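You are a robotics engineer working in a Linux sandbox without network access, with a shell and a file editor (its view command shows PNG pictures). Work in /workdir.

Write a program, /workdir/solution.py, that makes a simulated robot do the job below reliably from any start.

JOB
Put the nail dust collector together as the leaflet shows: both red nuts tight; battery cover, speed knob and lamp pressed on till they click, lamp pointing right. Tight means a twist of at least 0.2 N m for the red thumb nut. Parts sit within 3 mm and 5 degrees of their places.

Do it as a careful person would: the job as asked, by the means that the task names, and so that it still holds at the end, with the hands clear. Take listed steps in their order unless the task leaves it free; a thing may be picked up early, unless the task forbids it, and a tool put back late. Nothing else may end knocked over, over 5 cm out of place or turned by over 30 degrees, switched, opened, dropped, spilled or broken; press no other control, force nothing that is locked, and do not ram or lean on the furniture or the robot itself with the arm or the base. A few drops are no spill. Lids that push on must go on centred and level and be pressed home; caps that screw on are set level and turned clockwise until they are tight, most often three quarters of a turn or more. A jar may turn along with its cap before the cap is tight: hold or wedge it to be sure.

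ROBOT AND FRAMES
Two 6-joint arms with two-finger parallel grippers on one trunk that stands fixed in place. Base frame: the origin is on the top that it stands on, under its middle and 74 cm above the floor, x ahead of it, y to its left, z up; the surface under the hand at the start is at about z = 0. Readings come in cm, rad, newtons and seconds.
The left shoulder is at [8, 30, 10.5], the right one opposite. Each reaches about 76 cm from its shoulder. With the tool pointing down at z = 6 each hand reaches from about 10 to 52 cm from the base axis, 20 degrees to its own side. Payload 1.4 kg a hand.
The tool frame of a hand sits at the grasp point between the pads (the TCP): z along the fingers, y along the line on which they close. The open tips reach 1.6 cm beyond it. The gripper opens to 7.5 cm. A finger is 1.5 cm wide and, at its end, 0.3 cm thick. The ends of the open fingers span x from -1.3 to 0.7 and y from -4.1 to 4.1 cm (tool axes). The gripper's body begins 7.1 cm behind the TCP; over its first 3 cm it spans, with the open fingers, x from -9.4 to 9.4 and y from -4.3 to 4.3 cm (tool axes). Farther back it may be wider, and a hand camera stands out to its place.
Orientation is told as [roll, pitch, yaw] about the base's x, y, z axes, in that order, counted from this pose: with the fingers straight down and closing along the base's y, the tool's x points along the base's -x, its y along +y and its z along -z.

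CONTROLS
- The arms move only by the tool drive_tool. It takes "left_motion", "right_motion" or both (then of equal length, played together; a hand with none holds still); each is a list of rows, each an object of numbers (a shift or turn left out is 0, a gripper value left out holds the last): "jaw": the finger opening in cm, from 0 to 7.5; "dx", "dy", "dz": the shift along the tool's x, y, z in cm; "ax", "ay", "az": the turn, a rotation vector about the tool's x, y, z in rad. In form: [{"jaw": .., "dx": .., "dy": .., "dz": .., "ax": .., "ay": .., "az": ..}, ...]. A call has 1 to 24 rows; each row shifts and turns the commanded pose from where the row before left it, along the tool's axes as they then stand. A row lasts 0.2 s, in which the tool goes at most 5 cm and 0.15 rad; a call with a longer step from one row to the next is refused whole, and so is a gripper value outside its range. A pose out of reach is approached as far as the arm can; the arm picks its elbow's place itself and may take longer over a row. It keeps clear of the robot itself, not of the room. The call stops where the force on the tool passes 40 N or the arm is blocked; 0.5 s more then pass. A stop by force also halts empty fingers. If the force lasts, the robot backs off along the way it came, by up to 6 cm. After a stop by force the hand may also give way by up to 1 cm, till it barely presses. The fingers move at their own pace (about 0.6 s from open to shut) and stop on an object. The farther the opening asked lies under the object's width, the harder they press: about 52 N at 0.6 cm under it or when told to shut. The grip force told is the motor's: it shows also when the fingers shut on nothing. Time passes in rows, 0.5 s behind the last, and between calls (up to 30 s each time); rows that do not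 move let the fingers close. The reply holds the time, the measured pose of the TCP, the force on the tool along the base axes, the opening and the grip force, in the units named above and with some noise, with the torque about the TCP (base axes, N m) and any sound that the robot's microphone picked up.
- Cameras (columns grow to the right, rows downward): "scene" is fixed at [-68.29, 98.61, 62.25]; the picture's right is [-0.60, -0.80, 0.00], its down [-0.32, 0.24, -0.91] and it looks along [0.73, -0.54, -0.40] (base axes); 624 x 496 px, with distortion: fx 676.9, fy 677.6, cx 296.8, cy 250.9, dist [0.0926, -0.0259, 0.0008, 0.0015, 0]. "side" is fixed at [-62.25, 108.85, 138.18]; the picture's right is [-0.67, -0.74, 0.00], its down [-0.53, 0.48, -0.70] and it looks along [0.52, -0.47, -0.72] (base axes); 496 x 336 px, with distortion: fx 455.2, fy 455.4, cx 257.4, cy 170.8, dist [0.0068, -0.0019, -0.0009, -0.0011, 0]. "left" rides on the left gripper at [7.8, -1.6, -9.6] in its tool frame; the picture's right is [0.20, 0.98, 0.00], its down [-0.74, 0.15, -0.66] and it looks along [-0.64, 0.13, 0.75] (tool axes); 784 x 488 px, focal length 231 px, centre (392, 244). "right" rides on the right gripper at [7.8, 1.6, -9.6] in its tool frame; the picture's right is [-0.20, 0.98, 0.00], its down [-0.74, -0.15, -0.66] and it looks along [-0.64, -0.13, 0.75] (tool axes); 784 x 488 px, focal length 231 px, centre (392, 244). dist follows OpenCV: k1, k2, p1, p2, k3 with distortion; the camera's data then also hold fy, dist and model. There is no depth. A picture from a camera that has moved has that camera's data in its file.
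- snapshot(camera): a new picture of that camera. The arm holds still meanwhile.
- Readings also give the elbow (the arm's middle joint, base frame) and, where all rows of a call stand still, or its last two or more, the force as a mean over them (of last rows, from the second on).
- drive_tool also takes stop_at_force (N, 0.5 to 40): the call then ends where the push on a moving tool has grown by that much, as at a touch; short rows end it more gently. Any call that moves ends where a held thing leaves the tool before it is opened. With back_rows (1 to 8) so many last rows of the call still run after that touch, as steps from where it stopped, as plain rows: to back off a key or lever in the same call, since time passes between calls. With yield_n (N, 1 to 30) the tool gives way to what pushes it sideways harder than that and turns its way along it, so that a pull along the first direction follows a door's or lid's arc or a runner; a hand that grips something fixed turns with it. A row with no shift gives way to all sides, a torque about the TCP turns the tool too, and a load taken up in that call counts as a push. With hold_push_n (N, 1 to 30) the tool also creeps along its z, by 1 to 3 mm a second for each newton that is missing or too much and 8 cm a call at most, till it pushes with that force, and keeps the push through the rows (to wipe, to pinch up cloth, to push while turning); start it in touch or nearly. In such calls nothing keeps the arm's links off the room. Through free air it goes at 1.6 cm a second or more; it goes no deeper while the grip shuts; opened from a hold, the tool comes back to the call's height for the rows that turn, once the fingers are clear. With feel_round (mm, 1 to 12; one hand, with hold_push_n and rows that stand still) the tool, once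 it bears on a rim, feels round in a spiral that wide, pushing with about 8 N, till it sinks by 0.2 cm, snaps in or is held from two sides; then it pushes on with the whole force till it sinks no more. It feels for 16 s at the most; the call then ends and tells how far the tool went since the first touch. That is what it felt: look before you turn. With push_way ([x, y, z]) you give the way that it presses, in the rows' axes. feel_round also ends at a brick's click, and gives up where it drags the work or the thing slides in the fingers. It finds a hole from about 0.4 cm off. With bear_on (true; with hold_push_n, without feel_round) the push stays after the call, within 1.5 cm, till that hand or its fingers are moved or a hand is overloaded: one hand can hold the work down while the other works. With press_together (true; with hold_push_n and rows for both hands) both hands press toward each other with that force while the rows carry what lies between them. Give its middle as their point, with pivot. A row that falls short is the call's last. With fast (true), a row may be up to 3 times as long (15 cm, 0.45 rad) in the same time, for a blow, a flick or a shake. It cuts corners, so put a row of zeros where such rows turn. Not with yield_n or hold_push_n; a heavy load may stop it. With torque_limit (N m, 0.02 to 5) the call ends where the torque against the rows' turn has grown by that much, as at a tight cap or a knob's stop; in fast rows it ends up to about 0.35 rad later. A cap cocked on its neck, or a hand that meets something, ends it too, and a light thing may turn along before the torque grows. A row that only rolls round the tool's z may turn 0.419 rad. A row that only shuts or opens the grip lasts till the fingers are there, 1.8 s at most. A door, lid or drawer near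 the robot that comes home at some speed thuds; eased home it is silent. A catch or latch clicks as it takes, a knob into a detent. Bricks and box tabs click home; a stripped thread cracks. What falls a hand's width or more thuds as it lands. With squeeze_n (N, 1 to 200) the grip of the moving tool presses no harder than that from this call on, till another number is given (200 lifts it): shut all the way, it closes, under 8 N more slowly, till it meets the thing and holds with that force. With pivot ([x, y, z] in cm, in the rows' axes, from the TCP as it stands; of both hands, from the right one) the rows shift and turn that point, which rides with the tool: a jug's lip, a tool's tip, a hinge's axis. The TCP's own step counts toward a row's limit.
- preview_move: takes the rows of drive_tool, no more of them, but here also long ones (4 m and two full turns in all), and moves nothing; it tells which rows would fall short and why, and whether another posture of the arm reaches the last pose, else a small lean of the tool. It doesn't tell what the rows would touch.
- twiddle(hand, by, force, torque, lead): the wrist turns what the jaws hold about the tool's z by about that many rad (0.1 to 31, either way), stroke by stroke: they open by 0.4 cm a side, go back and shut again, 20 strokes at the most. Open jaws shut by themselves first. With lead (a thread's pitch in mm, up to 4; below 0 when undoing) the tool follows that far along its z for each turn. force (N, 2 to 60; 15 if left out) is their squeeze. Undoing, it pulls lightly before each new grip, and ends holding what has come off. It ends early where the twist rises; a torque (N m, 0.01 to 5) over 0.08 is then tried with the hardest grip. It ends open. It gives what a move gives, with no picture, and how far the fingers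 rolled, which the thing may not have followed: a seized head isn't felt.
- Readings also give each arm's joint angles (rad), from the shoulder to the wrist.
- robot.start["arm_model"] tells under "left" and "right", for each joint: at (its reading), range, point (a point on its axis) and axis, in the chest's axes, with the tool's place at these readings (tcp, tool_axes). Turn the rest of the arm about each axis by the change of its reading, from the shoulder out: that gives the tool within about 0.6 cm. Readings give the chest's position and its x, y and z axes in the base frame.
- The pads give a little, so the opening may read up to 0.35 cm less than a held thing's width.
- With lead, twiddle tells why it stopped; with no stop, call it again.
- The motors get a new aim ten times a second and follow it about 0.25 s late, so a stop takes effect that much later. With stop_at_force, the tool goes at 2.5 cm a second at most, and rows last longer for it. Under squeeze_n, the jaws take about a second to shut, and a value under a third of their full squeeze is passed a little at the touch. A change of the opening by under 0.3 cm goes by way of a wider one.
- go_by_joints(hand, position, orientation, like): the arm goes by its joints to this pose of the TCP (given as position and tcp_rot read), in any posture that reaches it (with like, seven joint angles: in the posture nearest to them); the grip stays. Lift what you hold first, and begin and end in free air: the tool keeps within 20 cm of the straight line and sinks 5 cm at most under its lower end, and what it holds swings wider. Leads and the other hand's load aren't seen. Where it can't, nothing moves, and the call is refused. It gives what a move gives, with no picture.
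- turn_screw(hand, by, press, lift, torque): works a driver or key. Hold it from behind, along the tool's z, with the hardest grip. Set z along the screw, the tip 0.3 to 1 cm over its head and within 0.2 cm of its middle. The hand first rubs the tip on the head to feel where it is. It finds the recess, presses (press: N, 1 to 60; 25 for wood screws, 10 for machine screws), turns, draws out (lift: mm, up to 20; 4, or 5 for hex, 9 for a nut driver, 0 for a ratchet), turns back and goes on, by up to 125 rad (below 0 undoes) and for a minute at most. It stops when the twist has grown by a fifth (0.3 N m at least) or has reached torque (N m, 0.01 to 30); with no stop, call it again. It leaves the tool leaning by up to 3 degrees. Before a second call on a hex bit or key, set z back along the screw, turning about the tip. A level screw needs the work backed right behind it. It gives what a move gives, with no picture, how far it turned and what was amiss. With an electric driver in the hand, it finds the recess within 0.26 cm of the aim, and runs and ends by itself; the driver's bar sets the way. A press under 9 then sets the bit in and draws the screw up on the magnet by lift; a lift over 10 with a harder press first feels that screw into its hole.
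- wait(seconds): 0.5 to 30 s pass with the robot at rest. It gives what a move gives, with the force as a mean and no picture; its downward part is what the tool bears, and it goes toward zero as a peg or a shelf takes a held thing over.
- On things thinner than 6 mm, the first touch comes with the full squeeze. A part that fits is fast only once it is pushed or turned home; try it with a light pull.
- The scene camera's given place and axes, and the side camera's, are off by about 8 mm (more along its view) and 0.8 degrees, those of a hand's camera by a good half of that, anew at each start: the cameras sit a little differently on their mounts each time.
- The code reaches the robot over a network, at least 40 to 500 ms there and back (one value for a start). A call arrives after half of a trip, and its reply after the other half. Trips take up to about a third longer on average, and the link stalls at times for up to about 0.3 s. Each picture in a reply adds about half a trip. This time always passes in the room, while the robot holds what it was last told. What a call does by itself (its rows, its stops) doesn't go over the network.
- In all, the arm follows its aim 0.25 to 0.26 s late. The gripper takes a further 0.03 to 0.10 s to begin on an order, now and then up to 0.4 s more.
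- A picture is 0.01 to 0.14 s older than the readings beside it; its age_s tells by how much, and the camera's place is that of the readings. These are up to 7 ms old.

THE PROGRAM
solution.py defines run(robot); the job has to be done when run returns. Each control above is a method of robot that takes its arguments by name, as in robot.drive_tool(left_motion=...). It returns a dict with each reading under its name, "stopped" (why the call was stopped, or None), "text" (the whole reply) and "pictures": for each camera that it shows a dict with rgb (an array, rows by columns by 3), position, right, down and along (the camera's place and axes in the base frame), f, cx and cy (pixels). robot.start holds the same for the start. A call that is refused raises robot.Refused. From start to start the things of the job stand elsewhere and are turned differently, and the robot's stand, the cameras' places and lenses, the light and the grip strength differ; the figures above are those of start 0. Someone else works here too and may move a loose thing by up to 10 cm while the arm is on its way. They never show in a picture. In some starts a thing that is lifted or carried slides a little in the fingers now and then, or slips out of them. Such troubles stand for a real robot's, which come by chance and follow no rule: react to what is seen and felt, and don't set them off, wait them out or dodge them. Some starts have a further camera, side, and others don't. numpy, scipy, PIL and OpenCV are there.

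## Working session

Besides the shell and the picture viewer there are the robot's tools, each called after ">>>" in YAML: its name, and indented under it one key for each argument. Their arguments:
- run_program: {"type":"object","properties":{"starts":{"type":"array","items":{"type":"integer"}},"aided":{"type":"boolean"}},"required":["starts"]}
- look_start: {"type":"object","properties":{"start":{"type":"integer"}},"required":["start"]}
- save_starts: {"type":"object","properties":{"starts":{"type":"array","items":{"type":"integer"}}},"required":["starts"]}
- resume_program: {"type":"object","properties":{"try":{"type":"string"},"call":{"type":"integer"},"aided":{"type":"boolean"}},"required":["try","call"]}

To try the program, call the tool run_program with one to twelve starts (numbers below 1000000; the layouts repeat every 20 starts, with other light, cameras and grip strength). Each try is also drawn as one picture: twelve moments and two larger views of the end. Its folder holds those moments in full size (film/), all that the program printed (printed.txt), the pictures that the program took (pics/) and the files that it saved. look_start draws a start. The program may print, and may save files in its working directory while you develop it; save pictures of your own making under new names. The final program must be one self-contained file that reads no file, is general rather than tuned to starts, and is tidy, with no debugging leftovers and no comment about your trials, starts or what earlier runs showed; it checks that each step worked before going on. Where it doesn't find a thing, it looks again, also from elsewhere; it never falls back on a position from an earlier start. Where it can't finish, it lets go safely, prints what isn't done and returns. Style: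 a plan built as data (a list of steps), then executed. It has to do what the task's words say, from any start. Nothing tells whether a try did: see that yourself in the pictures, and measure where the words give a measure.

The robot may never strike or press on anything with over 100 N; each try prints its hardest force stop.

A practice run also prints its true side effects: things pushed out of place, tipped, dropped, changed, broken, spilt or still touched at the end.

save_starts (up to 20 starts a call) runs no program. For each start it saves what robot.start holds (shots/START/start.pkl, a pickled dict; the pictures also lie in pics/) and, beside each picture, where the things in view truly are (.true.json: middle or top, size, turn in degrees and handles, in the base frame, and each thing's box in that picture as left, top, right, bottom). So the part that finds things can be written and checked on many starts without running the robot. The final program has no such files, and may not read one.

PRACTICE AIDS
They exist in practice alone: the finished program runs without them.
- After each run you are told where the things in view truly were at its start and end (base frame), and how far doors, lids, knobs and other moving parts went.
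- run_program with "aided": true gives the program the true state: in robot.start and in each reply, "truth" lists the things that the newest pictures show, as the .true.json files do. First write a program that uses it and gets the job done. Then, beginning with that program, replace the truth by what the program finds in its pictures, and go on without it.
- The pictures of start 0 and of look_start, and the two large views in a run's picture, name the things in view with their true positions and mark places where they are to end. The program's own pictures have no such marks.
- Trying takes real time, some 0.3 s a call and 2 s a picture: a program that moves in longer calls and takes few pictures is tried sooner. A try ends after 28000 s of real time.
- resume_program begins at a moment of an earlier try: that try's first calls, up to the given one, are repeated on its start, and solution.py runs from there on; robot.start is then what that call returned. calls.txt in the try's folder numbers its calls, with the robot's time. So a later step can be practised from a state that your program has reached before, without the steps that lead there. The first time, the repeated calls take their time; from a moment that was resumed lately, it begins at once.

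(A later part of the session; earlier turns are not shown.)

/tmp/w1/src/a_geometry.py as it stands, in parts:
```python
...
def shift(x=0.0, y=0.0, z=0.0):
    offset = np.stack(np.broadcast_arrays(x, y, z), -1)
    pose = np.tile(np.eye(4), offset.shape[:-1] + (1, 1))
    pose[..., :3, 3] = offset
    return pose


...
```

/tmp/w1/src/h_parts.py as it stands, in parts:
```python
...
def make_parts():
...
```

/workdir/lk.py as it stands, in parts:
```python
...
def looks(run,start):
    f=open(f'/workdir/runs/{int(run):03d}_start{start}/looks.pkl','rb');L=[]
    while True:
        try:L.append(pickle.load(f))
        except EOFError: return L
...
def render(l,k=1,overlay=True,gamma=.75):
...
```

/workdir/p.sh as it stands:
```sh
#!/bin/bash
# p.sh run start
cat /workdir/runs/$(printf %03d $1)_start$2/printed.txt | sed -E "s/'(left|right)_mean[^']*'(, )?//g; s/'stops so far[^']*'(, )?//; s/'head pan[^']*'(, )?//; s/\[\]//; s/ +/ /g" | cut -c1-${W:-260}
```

```bash
cd /workdir && for x in "40 476" "48 411"; do set -- $x; W=250 bash p.sh 28 $1 | grep -B7 -A22 "^ #$2 " | grep -v "^ #"; echo; done; python lk.py 28 45 472,-472 1.6 140 150 640 488
```

```text
 > grille ins [-0.26 -0.07 0.37 -0.21] [ 0.00 0.00] [ 0.13 -0.26 0.52] 0.1 False T[-0.24 -0.06] z0.27 yaw0 tilt1
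 > grille ins [-0.22 -0.10 0.21 -0.18] [ 0.00 0.00] [ 0.28 -0.22 0.64] 0.1 False T[-0.24 -0.06] z-0.03 yaw0 tilt2
 > grille ins [-0.23 -0.11 0.20 -0.12] [ 0.00 0.00] [ 0.40 -0.17 0.73] 0.1 True T[-0.24 -0.06] z-0.03 yaw0 tilt2
 look #477 nudge [-0.02 -0.01 0.02 0.08 0.05 0.01] housing 0.88/0.73/2286| grille 0.92/0.38/1353[ 0.11 0.20 0.14 0.47 -0.12 -0.45]| cover 0.82/0.78/101| battery 0.84/0.60/194| rest 0.82/0.55/400
 > grille JUDGE [-0.12 0.08 0.34 0.44 1.21 -0.58] 0.62 False T[-0.24 -0.06] z-0.03 yaw0 tilt2
place grille: the grille is not where it should be
 look #479 nudge [ 0.01 0.02 0.01 0.06 -0.06 0.07] housing 0.96/0.71/1288| grille 0.81/0.63/435[ 0.04 -0.05 -0.07 -0.03 -0.09 0.24]
 look #481 nudge [-0.05 0.02 0.01 0.03 0.00 -0.05] housing 0.91/0.76/609| grille 0.74/0.41/230
 look #484 nudge [-0.01 -0.02 -0.05 0.13 0.07 0.20] housing 0.85/0.96/853| grille 0.72/0.47/239| cover 0.93/0.85/219| battery 0.82/0.84/231| rest 0.88/0.62/560| knob 0.86/0.41/110
 look #486 nudge [-0.02 -0.05 0.02 0.04 0.10 0.05] housing 0.83/0.95/794| grille 0.84/0.66/257| battery 0.84/0.85/177| knob 0.90/0.41/122
 > grille FOUND [ 0.07 0.02 0.11 0.43] [ 32.42 26.59 8.15] T[-0.24 -0.06] z-0.03 yaw0 tilt2
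 > grille JUDGE [-0.14 0.03 0.37 -0.06 0.52 0.75] 0.47 False T[-0.24 -0.06] z-0.03 yaw0 tilt2
 > grille PICK left 0 0 3.9 T[-0.24 -0.06] z-0.03 yaw0 tilt2
 look #490 nudge [ 0.05 -0.01 0.05 0.04 0.02 -0.09] housing 0.93/0.77/1286| grille 0.85/0.51/903| rest 0.89/0.13/66
 look #492 nudge [-0.01 0.01 0.03 0.08 0.08 0.00] housing 0.87/0.73/1543| grille 0.83/0.54/1206| cover 0.84/0.50/49| battery 0.88/0.75/216| rest 0.76/0.40/416

 look #407 nudge [ 0.02 -0.03 0.03 -0.21 0.00 -0.02] housing 0.98/0.93/1081| grille 0.84/0.69/785[-0.05 0.01 -0.02 0.45 0.05 0.29]| brush 0.96/0.98/37
 > grille ins [-0.05 0.23 0.28 0.47] [ 0.00 0.00] [-0.01 -0.15 -0.55] 0.1 True T[-0.06 0.17] z0.17 yaw-179 tilt2
 > grille ins [-0.08 0.20 0.24 0.01] [ 0.00 0.00] [ 0.01 -0.28 -0.81] 0.1 True T[-0.06 0.17] z0.17 yaw-180 tilt2
 look #412 nudge [ 0.02 0.01 0.08 -0.24 -0.04 0.04] housing 0.98/0.98/1057| grille 0.84/0.68/773[ 0.11 -0.10 0.23 -0.47 0.08 -0.04]
 > grille JUDGE [ 0.02 0.10 0.47 0.80 0.22 -0.05] 0.6 False T[-0.06 0.17] z-0.03 yaw-180 tilt3
place grille: the grille is not where it should be
 look #414 nudge [ 0.02 -0.01 0.01 0.03 0.02 -0.16] housing 0.95/0.96/843| grille 0.99/0.73/337| brush 0.76/0.85/99| rest 0.82/0.46/195
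 look #416 nudge [ 0.06 0.05 0.00 -0.07 -0.08 0.15] housing 0.99/0.50/493| brush 0.84/0.83/263| rest 0.72/0.47/327
 look #419 nudge [ 0.01 -0.06 -0.09 -0.10 -0.07 0.17] housing 0.79/0.89/743| grille 0.67/0.54/144[ 0.04 -0.00 -0.07 0.06 -0.37 0.12]| cover 0.91/0.90/164| brush 0.83/0.54/144| rest 0.97/0.56/323| knob 0.80/0.71/97
 look #421 nudge [ 0.01 0.03 -0.06 -0.19 0.02 0.03] housing 0.89/0.72/1149| grille 0.81/0.59/401[-0.01 -0.00 0.05 0.19 0.02 -0.08]| brush 0.63/0.44/216| knob 0.88/0.52/162
 > grille FOUND [ 0.07 0.05 0.06 0.51] [ 26.81 18.80 8.33] T[-0.06 0.17] z-0.03 yaw-180 tilt3
 > grille JUDGE [-0.09 0.24 0.22 1.82 -1.00 -0.21] 0.61 False T[-0.06 0.17] z-0.03 yaw-180 tilt3
 > grille PICK left 0 0 0.86 T[-0.06 0.17] z-0.03 yaw-180 tilt3
 look #425 nudge [-0.03 0.00 0.00 0.07 -0.01 -0.01] housing 0.89/0.93/1504| grille 0.83/0.65/631| cover 0.92/0.92/86| battery 0.83/0.59/119
 look #427 nudge [-0.00 -0.02 0.06 -0.24 -0.13 0.03] housing 0.97/0.95/1028| grille 0.88/0.72/799[-0.01 -0.07 0.04 -0.22 0.31 -0.01]| cover 0.93/0.50/9
```

View /workdir/v/a.png

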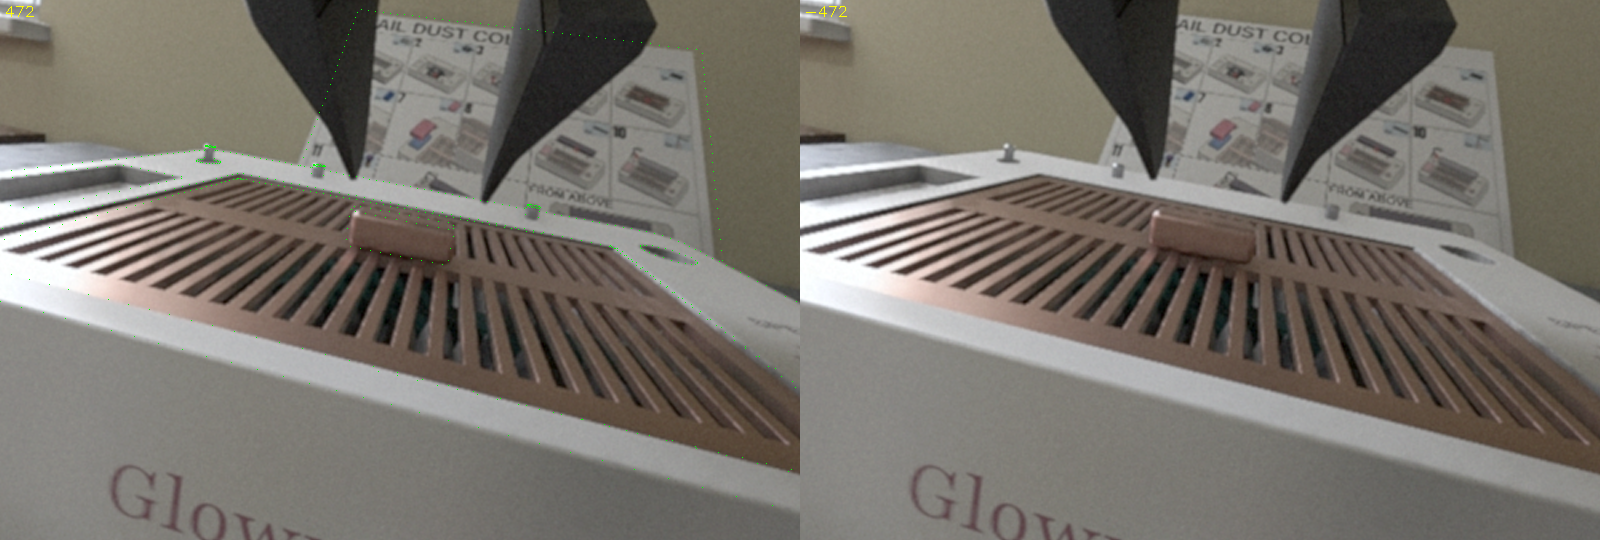

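```bash
cd /workdir && W=200 bash p.sh 28 40 | awk '/STEP 11/,/STEP 12/' | grep -E "^ >|^place" | awk 'NR<22 || NR%4==0' | cut -c1-150; echo; W=260 bash p.sh 28 42 | awk '/STEP 11/,/STEP 12/' | grep -E "^ >|^place|look #4[678]" | cut -c1-260;  echo; W=260 bash p.sh 28 43 | awk '/STEP 11/,/STEP 12/' | grep -E "^ >|^place" | cut -c1-150
```

```text
 > wrist rest PICK right 28 0 4.74 T[-37.68 -39.94] z-8.54 yaw111 tilt0
 > wrist rest RELAY inf 5.9379397324765755 T[-37.83 -39.45] z-7.74 yaw111 tilt1
 > wrist rest PICK left 0 0 4.74 T[-26.74 -11.04] z-8.54 yaw96 tilt0
 > wrist rest ins [ 0.00 -0.09 1.27 -0.01] [ 0.00 0.00] [ 0.00 0.00 0.00] 0.1 False T[-0.04 -0.09] z0.76 yaw0 tilt1
 > wrist rest ins [ 0.26 -0.06 1.24 -0.01] [ 0.00 0.00] [-0.00 0.05 0.01] 0.01 True T[ 0.26 -0.05] z0.86 yaw0 tilt1
 > wrist rest ins [ 0.26 -0.04 1.20 0.12] [ 0.00 0.00] [-0.15 0.08 0.01] 0.25 True T[ 0.16 -0.06] z0.86 yaw0 tilt1
 > wrist rest ins [-0.02 0.13 0.64 0.01] [ 0.00 0.00] [-0.29 0.10 -0.06] 0.25 False T[-0.06 0.11] z0.16 yaw0 tilt0
 > wrist rest ins [ 0.00 0.11 0.34 0.01] [ 0.00 0.00] [-0.28 0.03 -0.06] 0.25 False T[-0.06 0.11] z-0.04 yaw0 tilt0
 > wrist rest ins [-0.01 0.10 0.32 -0.10] [ 0.00 0.00] [-0.28 -0.03 -0.06] 0.25 True T[-0.06 0.11] z-0.04 yaw0 tilt0
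 > wrist rest JUDGE [-0.08 0.13 0.54 -0.44 -0.76 -0.11] 0.7 False T[ 0.04 0.12] z-0.04 yaw0 tilt0
place wrist rest: the wrist rest is not where it should be
 > wrist rest FOUND [ 0.34 0.19 0.28 0.59] [ 22.87 28.28 8.22] T[ 0.04 0.12] z-0.04 yaw0 tilt0
 > wrist rest JUDGE [ 0.74 -0.04 -0.25 -2.16 0.23 -0.40] -0.13 False T[ 0.04 0.12] z-0.04 yaw0 tilt0
 > wrist rest PICK left 0 0 4.74 T[ 0.04 0.12] z-0.04 yaw0 tilt0
 > wrist rest ins [ 0.15 -0.05 1.04 -0.14] [ 0.00 0.00] [ 0.00 0.00 0.00] 0.1 False T[-0.77 0.24] z0.76 yaw0 tilt3
 > wrist rest ins [-0.09 -0.16 0.79 -0.37] [ 0.00 0.00] [-0.08 0.03 0.08] 0.1 False T[-1.06 0.11] z0.66 yaw-1 tilt3
 > wrist rest ins [-0.16 -0.16 0.65 -0.22] [ 0.00 0.00] [-0.03 0.11 0.28] 0.1 False T[-1.06 0.11] z0.76 yaw-1 tilt2
 > wrist rest ins [-0.11 -0.16 0.66 -0.75] [ 0.00 0.00] [ 0.05 0.20 0.40] 0.1 True T[-1.06 0.11] z0.86 yaw-1 tilt1
 > wrist rest ins [ 0.02 0.18 0.68 0.20] [ 0.00 0.00] [ 0.12 0.29 0.81] 0.1 True T[-0.89 0.43] z0.76 yaw0 tilt2
 > wrist rest ins [ 0.08 0.11 0.66 0.46] [ 0.00 0.00] [ 0.11 0.19 0.70] 0.1 True T[-0.89 0.43] z0.76 yaw1 tilt2
 > wrist rest ins [ 0.08 0.14 0.67 0.43] [ 0.00 0.00] [ 0.06 0.13 0.45] 0.1 True T[-0.89 0.43] z0.76 yaw1 tilt2
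 > wrist rest ins [-0.01 -0.04 0.79 0.08] [ 0.00 0.00] [ 0.04 0.03 0.29] 0.1 True T[-0.86 0.13] z0.76 yaw1 tilt2
 > wrist rest ins [ 0.19 0.05 0.67 0.06] [ 0.08 0.00] [-0.03 0.17 0.12] 0.1 True T[-0.79 0.44] z0.86 yaw0 tilt1
 > wrist rest ins [ 0.10 0.04 0.72 0.06] [ 0.08 -0.04] [-0.01 0.12 0.23] 0.1 True T[-0.78 0.34] z0.76 yaw0 tilt2
 > wrist rest ins [ 0.00 0.05 0.72 -0.33] [ 0.08 -0.04] [ 0.04 0.18 0.13] 0.1 True T[-0.88 0.33] z0.86 yaw0 tilt1
 > wrist rest ins [-0.15 -0.10 0.68 0.10] [-0.16 -0.08] [ 0.01 0.06 0.27] 0.1 True T[-1.07 0.21] z0.76 yaw0 tilt2
 > wrist rest ins [-0.05 -0.01 0.68 -0.31] [ 0.08 -0.08] [ 0.06 0.10 0.26] 0.1 True T[-0.78 0.34] z0.86 yaw0 tilt1
 > wrist rest ins [-0.15 0.16 0.65 -0.06] [-0.24 0.00] [ 0.07 0.18 0.22] 0.1 True T[-0.90 0.53] z0.86 yaw0 tilt1
 > wrist rest ins [ 0.12 -0.08 1.08 0.18] [ 0.00 0.00] [ 0.00 0.00 0.00] 0.1 False T[-0.48 0.27] z0.96 yaw0 tilt2
 > wrist rest ins [ 0.03 0.10 0.67 0.22] [ 0.00 0.00] [ 0.19 0.21 0.61] 0.1 True T[-0.60 0.46] z0.86 yaw0 tilt1
 > wrist rest ins [-0.07 -0.14 0.63 -0.28] [-0.04 -0.04] [ 0.05 0.02 0.14] 0.1 True T[-0.67 0.25] z0.86 yaw0 tilt1
 > wrist rest ins [ 0.08 0.03 0.61 -0.06] [ 0.08 -0.08] [ 0.10 0.11 0.33] 0.1 True T[-0.40 0.48] z0.86 yaw0 tilt1
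 > wrist rest ins [-0.05 -0.07 0.66 0.08] [-0.04 0.04] [ 0.00 0.05 0.37] 0.1 True T[-0.57 0.26] z0.86 yaw0 tilt1
 > wrist rest ins [ 0.06 0.01 0.64 0.37] [-0.04 0.16] [ 0.02 0.05 0.43] 0.1 True T[-0.39 0.38] z0.86 yaw1 tilt1
 > wrist rest ins [ 0.05 -0.20 0.66 -0.35] [ 0.12 -0.16] [-0.01 0.01 0.16] 0.1 True T[-0.46 0.17] z0.86 yaw0 tilt1
 > wrist rest ins [ 0.02 0.20 0.61 0.01] [ 0.12 0.16] [-0.04 0.15 0.11] 0.1 True T[-0.31 0.59] z0.86 yaw0 tilt0
 > wrist rest ins [ 0.19 0.09 0.61 -0.02] [ 0.16 0.12] [ 0.08 0.14 0.20] 0.1 True T[-0.10 0.51] z0.86 yaw0 tilt0
place wrist rest: the wrist rest does not go in

 > wrist rest PICK right 8 -16 4.74 T[ 41.62 -39.81] z-8.54 yaw-98 tilt0
 look #469 nudge [-0.01 0.02 0.03 0.02 -0.09 -0.03] rest 0.88/0.82/707| lamp 0.66/0.74/289
 look #471 nudge [-0.04 -0.00 0.02 -0.00 -0.04 0.01] rest 0.90/0.69/709| lamp 0.70/0.52/201
 look #473 nudge [ 0.00 0.03 0.02 0.06 0.07 0.03] rest 0.77/0.79/758| lamp 0.54/0.54/137
place wrist rest: the wrist rest is not where it should be
 look #482 nudge [ 0.01 0.02 -0.02 -0.16 -0.03 0.11] brush 0.83/0.94/184| rest 0.92/0.93/606[-0.01 0.65 -1.24 13.91 -1.05 1.63]
 look #484 nudge [-0.01 0.04 -0.03 0.02 0.05 -0.10] housing 0.87/0.93/247| brush 0.74/0.95/73| rest 0.96/0.88/426[ 0.05 0.11 -0.01 0.28 0.50 -0.44]| lamp 0.99/0.50/21
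 look #486 nudge [ 0.02 0.02 0.02 -0.13 0.05 0.06] brush 0.75/0.92/258| rest 0.90/0.88/444[ 0.02 -0.04 -0.09 0.08 0.09 -0.05]
 look #488 nudge [-0.05 0.06 -0.02 -0.07 0.12 -0.13] housing 0.94/0.90/991| grille 0.99/0.49/264| brush 0.80/0.95/154| rest 0.87/0.77/340| knob 0.67/0.86/125[ 0.05 -0.01 0.01 0.02 0.02 0.03]| lamp 0.89/0.85/346
 > wrist rest FOUND [ 0.79 0.79 0.79 0.79] [ 57.42 -48.27 -0.01] T[ 41.18 -39.73] z-8.54 yaw-99 tilt0
 > wrist rest JUDGE [ 41.31 -39.14 -8.55 -0.23 -0.35 81.75] -8.53 False T[ 41.18 -39.73] z-8.54 yaw-99 tilt0
place wrist rest: the wrist rest or its seat is out of reach
place wrist rest: the wrist rest or its seat is out of reach

 > wrist rest PICK right 8 -6 4.74 T[-32.38 17.28] z-8.54 yaw-86 tilt0
 > wrist rest ins [-0.13 0.05 1.51 0.22] [ 0.00 0.00] [ 0.00 0.00 0.00] 0.1 False T[-0.21 0.18] z1.16 yaw-179 tilt4
 > wrist rest ins [-0.12 0.01 1.36 0.20] [ 0.00 0.00] [ 0.07 -0.02 -0.12] -0.03 False T[-0.21 0.18] z0.96 yaw-179 tilt4
 > wrist rest ins [-0.09 0.04 0.99 -0.14] [ 0.00 0.00] [ 0.13 -0.03 -0.23] 0.13 False T[-0.21 0.18] z0.66 yaw-179 tilt4
 > wrist rest ins [-0.08 0.01 0.97 -0.74] [ 0.00 0.00] [ 0.18 -0.05 -0.15] 0.13 True T[-0.21 0.18] z0.56 yaw-180 tilt4
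 > wrist rest ins [-0.04 -0.12 1.08 0.16] [ 0.04 0.00] [ 0.23 -0.06 0.26] 0.13 True T[-0.20 -0.02] z0.66 yaw-179 tilt4
 > wrist rest ins [-0.07 -0.08 1.08 0.24] [ 0.04 0.00] [ 0.27 0.01 0.17] 0.13 True T[-0.20 0.08] z0.66 yaw-178 tilt4
 > wrist rest ins [-0.01 -0.04 1.09 0.07] [ 0.04 0.00] [ 0.33 0.05 0.03] 0.13 True T[-0.10 0.09] z0.66 yaw-179 tilt4
 > wrist rest ins [ 0.07 0.18 0.71 0.07] [ 0.04 0.04] [ 0.36 0.08 -0.01] 0.13 False T[-0.12 0.29] z0.26 yaw-179 tilt3
 > wrist rest ins [ 0.07 0.16 0.68 -0.00] [ 0.04 0.04] [ 0.34 0.00 -0.05] 0.13 True T[-0.12 0.29] z0.16 yaw-179 tilt3
 > wrist rest ins [ 0.06 0.10 0.60 -0.19] [ 0.04 0.04] [ 0.32 -0.06 -0.05] 0.13 True T[-0.11 0.19] z-0.04 yaw-179 tilt3
 > wrist rest ins [ 0.08 0.09 0.60 -0.10] [ 0.08 0.00] [ 0.31 -0.10 0.06] 0.13 True T[-0.11 0.19] z-0.04 yaw-179 tilt4
 > wrist rest ins [ 0.07 0.06 0.55 -0.32] [ 0.08 -0.04] [ 0.31 -0.14 0.11] 0.13 True T[-0.11 0.19] z-0.04 yaw-179 tilt3
 > wrist rest ins [ 0.01 0.09 0.41 -0.50] [ 0.08 -0.04] [ 0.31 -0.20 0.29] 0.13 False T[-0.11 0.19] z-0.04 yaw-179 tilt3
 > wrist rest ins [ 0.11 0.09 0.35 -0.59] [ 0.08 -0.04] [ 0.35 -0.27 0.56] 0.13 True T[-0.11 0.19] z-0.04 yaw-179 tilt2
 > wrist rest JUDGE [ 0.39 0.19 0.73 -0.63 0.45 0.11] 0.84 False T[-0.10 0.09] z-0.04 yaw-179 tilt0
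place wrist rest: the wrist rest is not where it should be
 > wrist rest FOUND [ 0.21 0.21 0.19 0.67] [23.90 -1.71 8.50] T[-0.10 0.09] z-0.04 yaw-179 tilt0
 > wrist rest JUDGE [-0.05 0.02 -0.06 -0.66 0.07 0.09] -0.02 True T[-0.10 0.09] z-0.04 yaw-179 tilt0
```

```bash
cd /workdir && W=900 bash p.sh 28 40 | awk '/STEP 11/,/STEP 12/' | grep -E "^ look" | sed -E 's/nudge \[[^]]*\]//' | grep -oE "look #[0-9]+|housing [^|]*|rest [^|]*" | tr '\n' ' ' | sed 's/look/\nlook/g' | head -26; cat /tmp/w1/out.txt | grep -B1 '!!'
```

```text
look #627 rest 0.92/0.91/406 
look #629 rest 0.91/0.76/586 
look #631 rest 0.91/0.61/724 
look #638 rest 0.88/0.67/699[ 0.01 0.08 0.01 0.47 -0.21 -0.07] 
look #640 housing 0.86/0.50/366 rest 0.72/0.70/701[-0.08 0.07 0.04 -0.05 -0.14 0.19] 
look #645 housing 0.77/0.50/426 rest 0.88/0.88/587[ 0.02 0.20 -0.00 0.00 -0.00 -0.02] 
look #649 housing 0.78/0.73/940 rest 0.93/0.66/470[-0.13 -0.01 0.00 0.00 -0.00 0.01] 
look #651 housing 0.78/0.58/708 rest 0.91/0.64/663 
look #653 housing 0.92/0.50/461 rest 0.84/0.55/740 
look #660 housing 0.93/0.39/525 rest 0.93/0.50/582[ 0.05 -0.02 0.02 0.02 -0.08 0.34] 
look #662 housing 0.97/0.77/930 rest 0.72/0.62/588[-0.06 -0.02 -0.17 -0.44 -0.40 -0.08] 
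look #664 housing 0.95/0.54/1165 rest 0.68/0.70/605[ 0.07 -0.06 0.01 -0.00 0.87 0.17] 
look #667 housing 0.97/0.46/847 rest 0.72/0.64/596[-0.06 -0.07 0.08 0.48 0.28 -0.04] 
look #675 housing 0.93/0.53/1248 rest 0.91/0.76/647[ 0.06 -0.04 0.23 0.26 0.10 -0.01] 
look #677 housing 0.89/0.70/622 rest 0.94/0.84/139[-0.08 0.02 0.02 0.40 -0.15 -0.08] 
look #680 housing 0.92/0.51/793 rest 0.78/0.67/231[-0.53 0.44 -0.61 5.83 -3.97 0.95] 
look #682 housing 0.96/0.73/1122 rest 0.83/0.75/396[ 0.01 -0.44 -0.15 -6.45 1.33 -0.44] 
look #685 housing 0.78/0.70/569 rest 0.82/0.52/162[-0.12 0.03 -0.03 -0.08 1.47 -0.58] 
look #689 housing 0.92/0.72/836 rest 0.75/0.86/467[-0.03 0.06 0.03 0.74 0.12 -0.03] 
look #691 housing 0.95/0.83/1056 rest 0.84/0.72/648[-0.23 0.06 0.05 -0.00 0.26 -0.09] 
look #693 housing 0.96/0.77/441 rest 0.75/0.61/697 
look #698 housing 0.98/0.78/720 rest 0.77/0.57/595[ 0.09 -0.03 -0.09 -0.10 -0.93 0.58] 
look #699 housing 0.97/0.78/747 rest 0.83/0.61/612[ 0.02 -0.00 0.02 -0.03 0.14 0.08] 
look #701 housing 0.98/0.86/780 rest 0.72/0.59/617[-0.01 0.04 0.00 0.02 -0.71 0.31] 
look #706 housing 0.97/0.86/772 rest 0.80/0.61/625[ 0.03 -0.00 0.04 0.01 -0.14 -0.68] 
  zero [array([ 1.73,  1.23, -2.14]), array([-2.03, -0.96, -1.83])]
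4 43 fan l0 0.7|nut r39/-11(10)~l0 0.9 S198|nut l21 1.5 S66|fil l0 0.8|gri l14 1.2|bat r28 2.2|cov r28 2.0 P0|kno r0~l14 1.4 P0|res l0 1.5|lam  !!NOPICK INF|bru l21 1.4
```

```bash
cd /workdir && python lk.py 28 40 664,675,691,701 1.3 80 110 700 488
```

```text
(no output)
```

View /workdir/v/a.png

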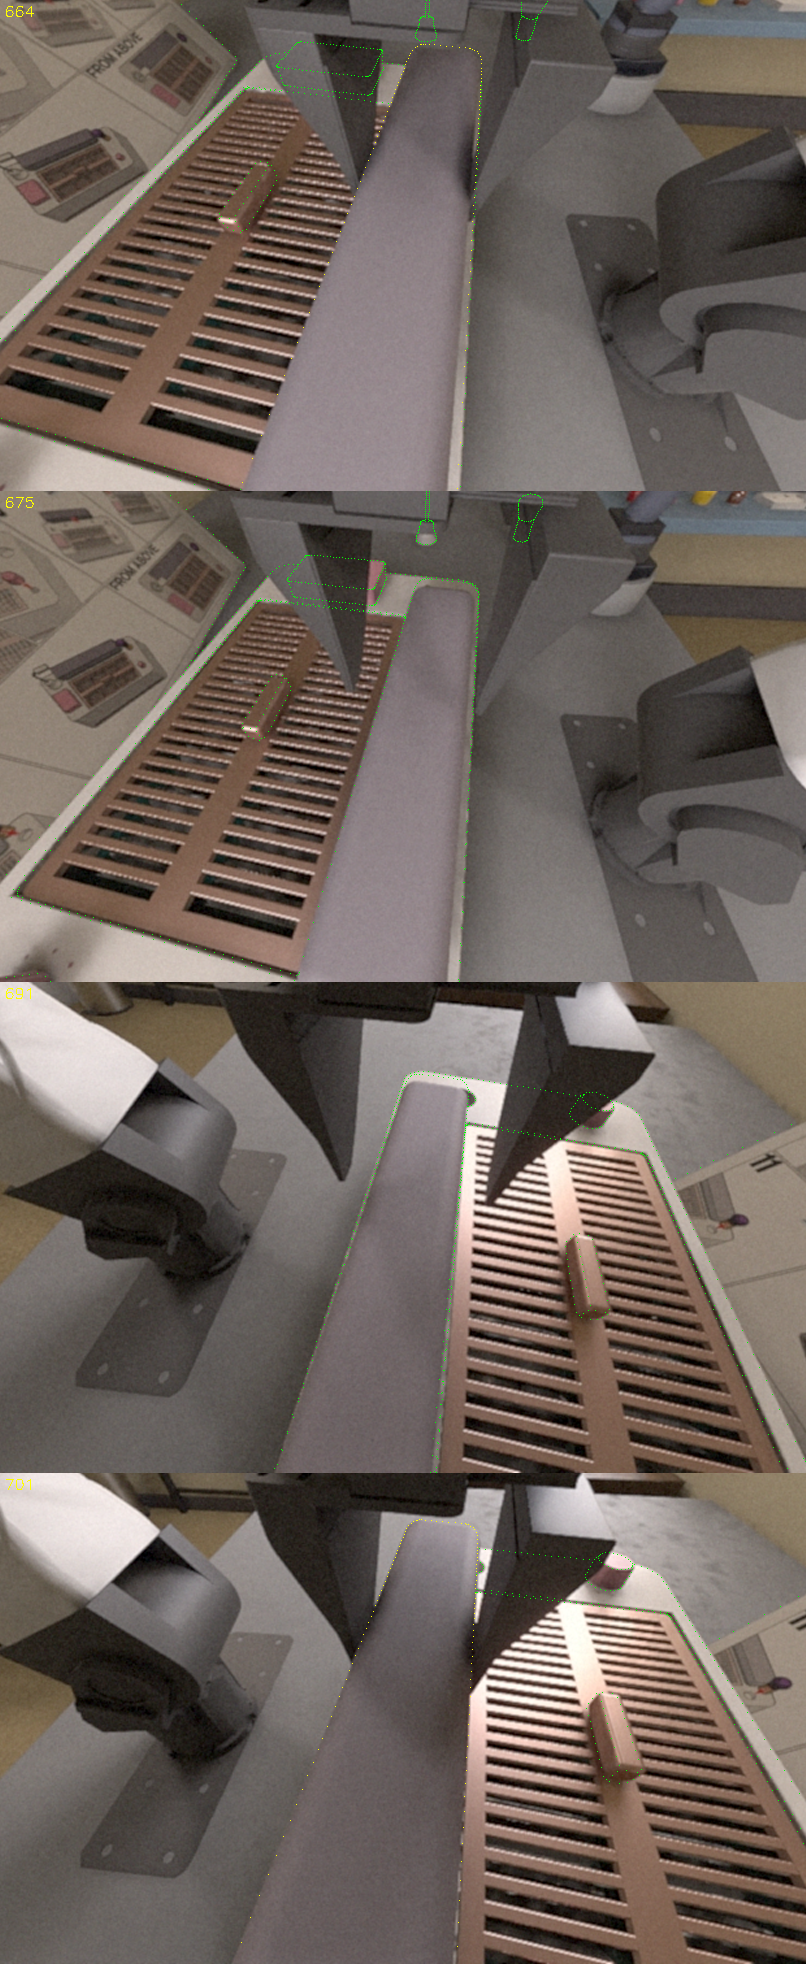

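```bash
cd /workdir && for s in 40 43 48 49 47 41; do W=900 bash p.sh 28 $s | awk '/STEP 11/,/STEP 12/' | grep -B5 -m1 JUDGE | grep -v "^ #" | cut -c1-130; done; cat > t21.py <<'E'
from lk import *
P={p.name:p for p in make_parts()}
ims=[]
for a in sys.argv[1:]:
    s,n=map(int,a.split(':'));l={l['n']:l for l in looks(28,s)}[n]
    l['poses']={'housing':l['poses']['housing'],'wrist rest':l['poses']['housing']@P['wrist rest'].seat@shift(0,.1,0)}
    ims.append(render(l,3)[480:,750:1650])
cv2.imwrite('v/a.png',np.hstack(ims))
E
python t21.py 40:675 43:615
```

```text
 > wrist rest ins [-0.01 0.10 0.32 -0.10] [ 0.00 0.00] [-0.28 -0.03 -0.06] 0.25 True T[-0.06 0.11] z-0.04 yaw0 tilt0
 look #675 nudge [-0.02 0.04 0.08 0.06 -0.05 -0.00] housing 0.93/0.53/1248| grille 0.79/0.46/534| cover 0.77/0.74/42| rest 0.91/0.
 > wrist rest JUDGE [-0.08 0.13 0.54 -0.44 -0.76 -0.11] 0.7 False T[ 0.04 0.12] z-0.04 yaw0 tilt0
 > wrist rest ins [ 0.11 0.09 0.35 -0.59] [ 0.08 -0.04] [ 0.35 -0.27 0.56] 0.13 True T[-0.11 0.19] z-0.04 yaw-179 tilt2
 look #615 nudge [ 0.01 0.00 0.07 0.09 -0.07 -0.11] housing 0.95/0.73/1328| grille 0.93/0.74/639| cover 0.93/0.47/176| rest 0.85/0
 > wrist rest JUDGE [ 0.39 0.19 0.73 -0.63 0.45 0.11] 0.84 False T[-0.10 0.09] z-0.04 yaw-179 tilt0
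 > wrist rest ins [ 0.03 -0.10 -0.10 0.02] [ 0.00 0.00] [ 0.24 -0.03 -0.44] 0.1 True T[-0.10 0.10] z-0.04 yaw-180 tilt0
 look #634 nudge [-0.04 -0.01 0.04 0.08 0.05 0.00] housing 0.99/0.71/1224| grille 0.56/0.65/252| cover 0.88/0.85/60| rest 0.87/0.8
 > wrist rest JUDGE [-0.02 -0.02 -0.10 -0.16 -0.26 0.02] -0.04 True T[-0.10 0.10] z-0.04 yaw-180 tilt0
 > wrist rest ins [ 0.11 0.02 -0.02 -0.13] [ 0.00 0.00] [-0.32 0.28 0.65] 0.1 True T[ 0.07 0.11] z-0.04 yaw0 tilt0
 look #503 nudge [-0.03 -0.01 -0.00 -0.07 -0.04 0.03] housing 0.99/0.29/486| grille 0.77/0.43/221| cover 0.65/0.50/59| rest 0.72/0
 > wrist rest JUDGE [-0.01 0.03 -0.01 0.04 0.75 -0.05] 0.13 True T[ 0.08 0.01] z-0.04 yaw0 tilt0
```

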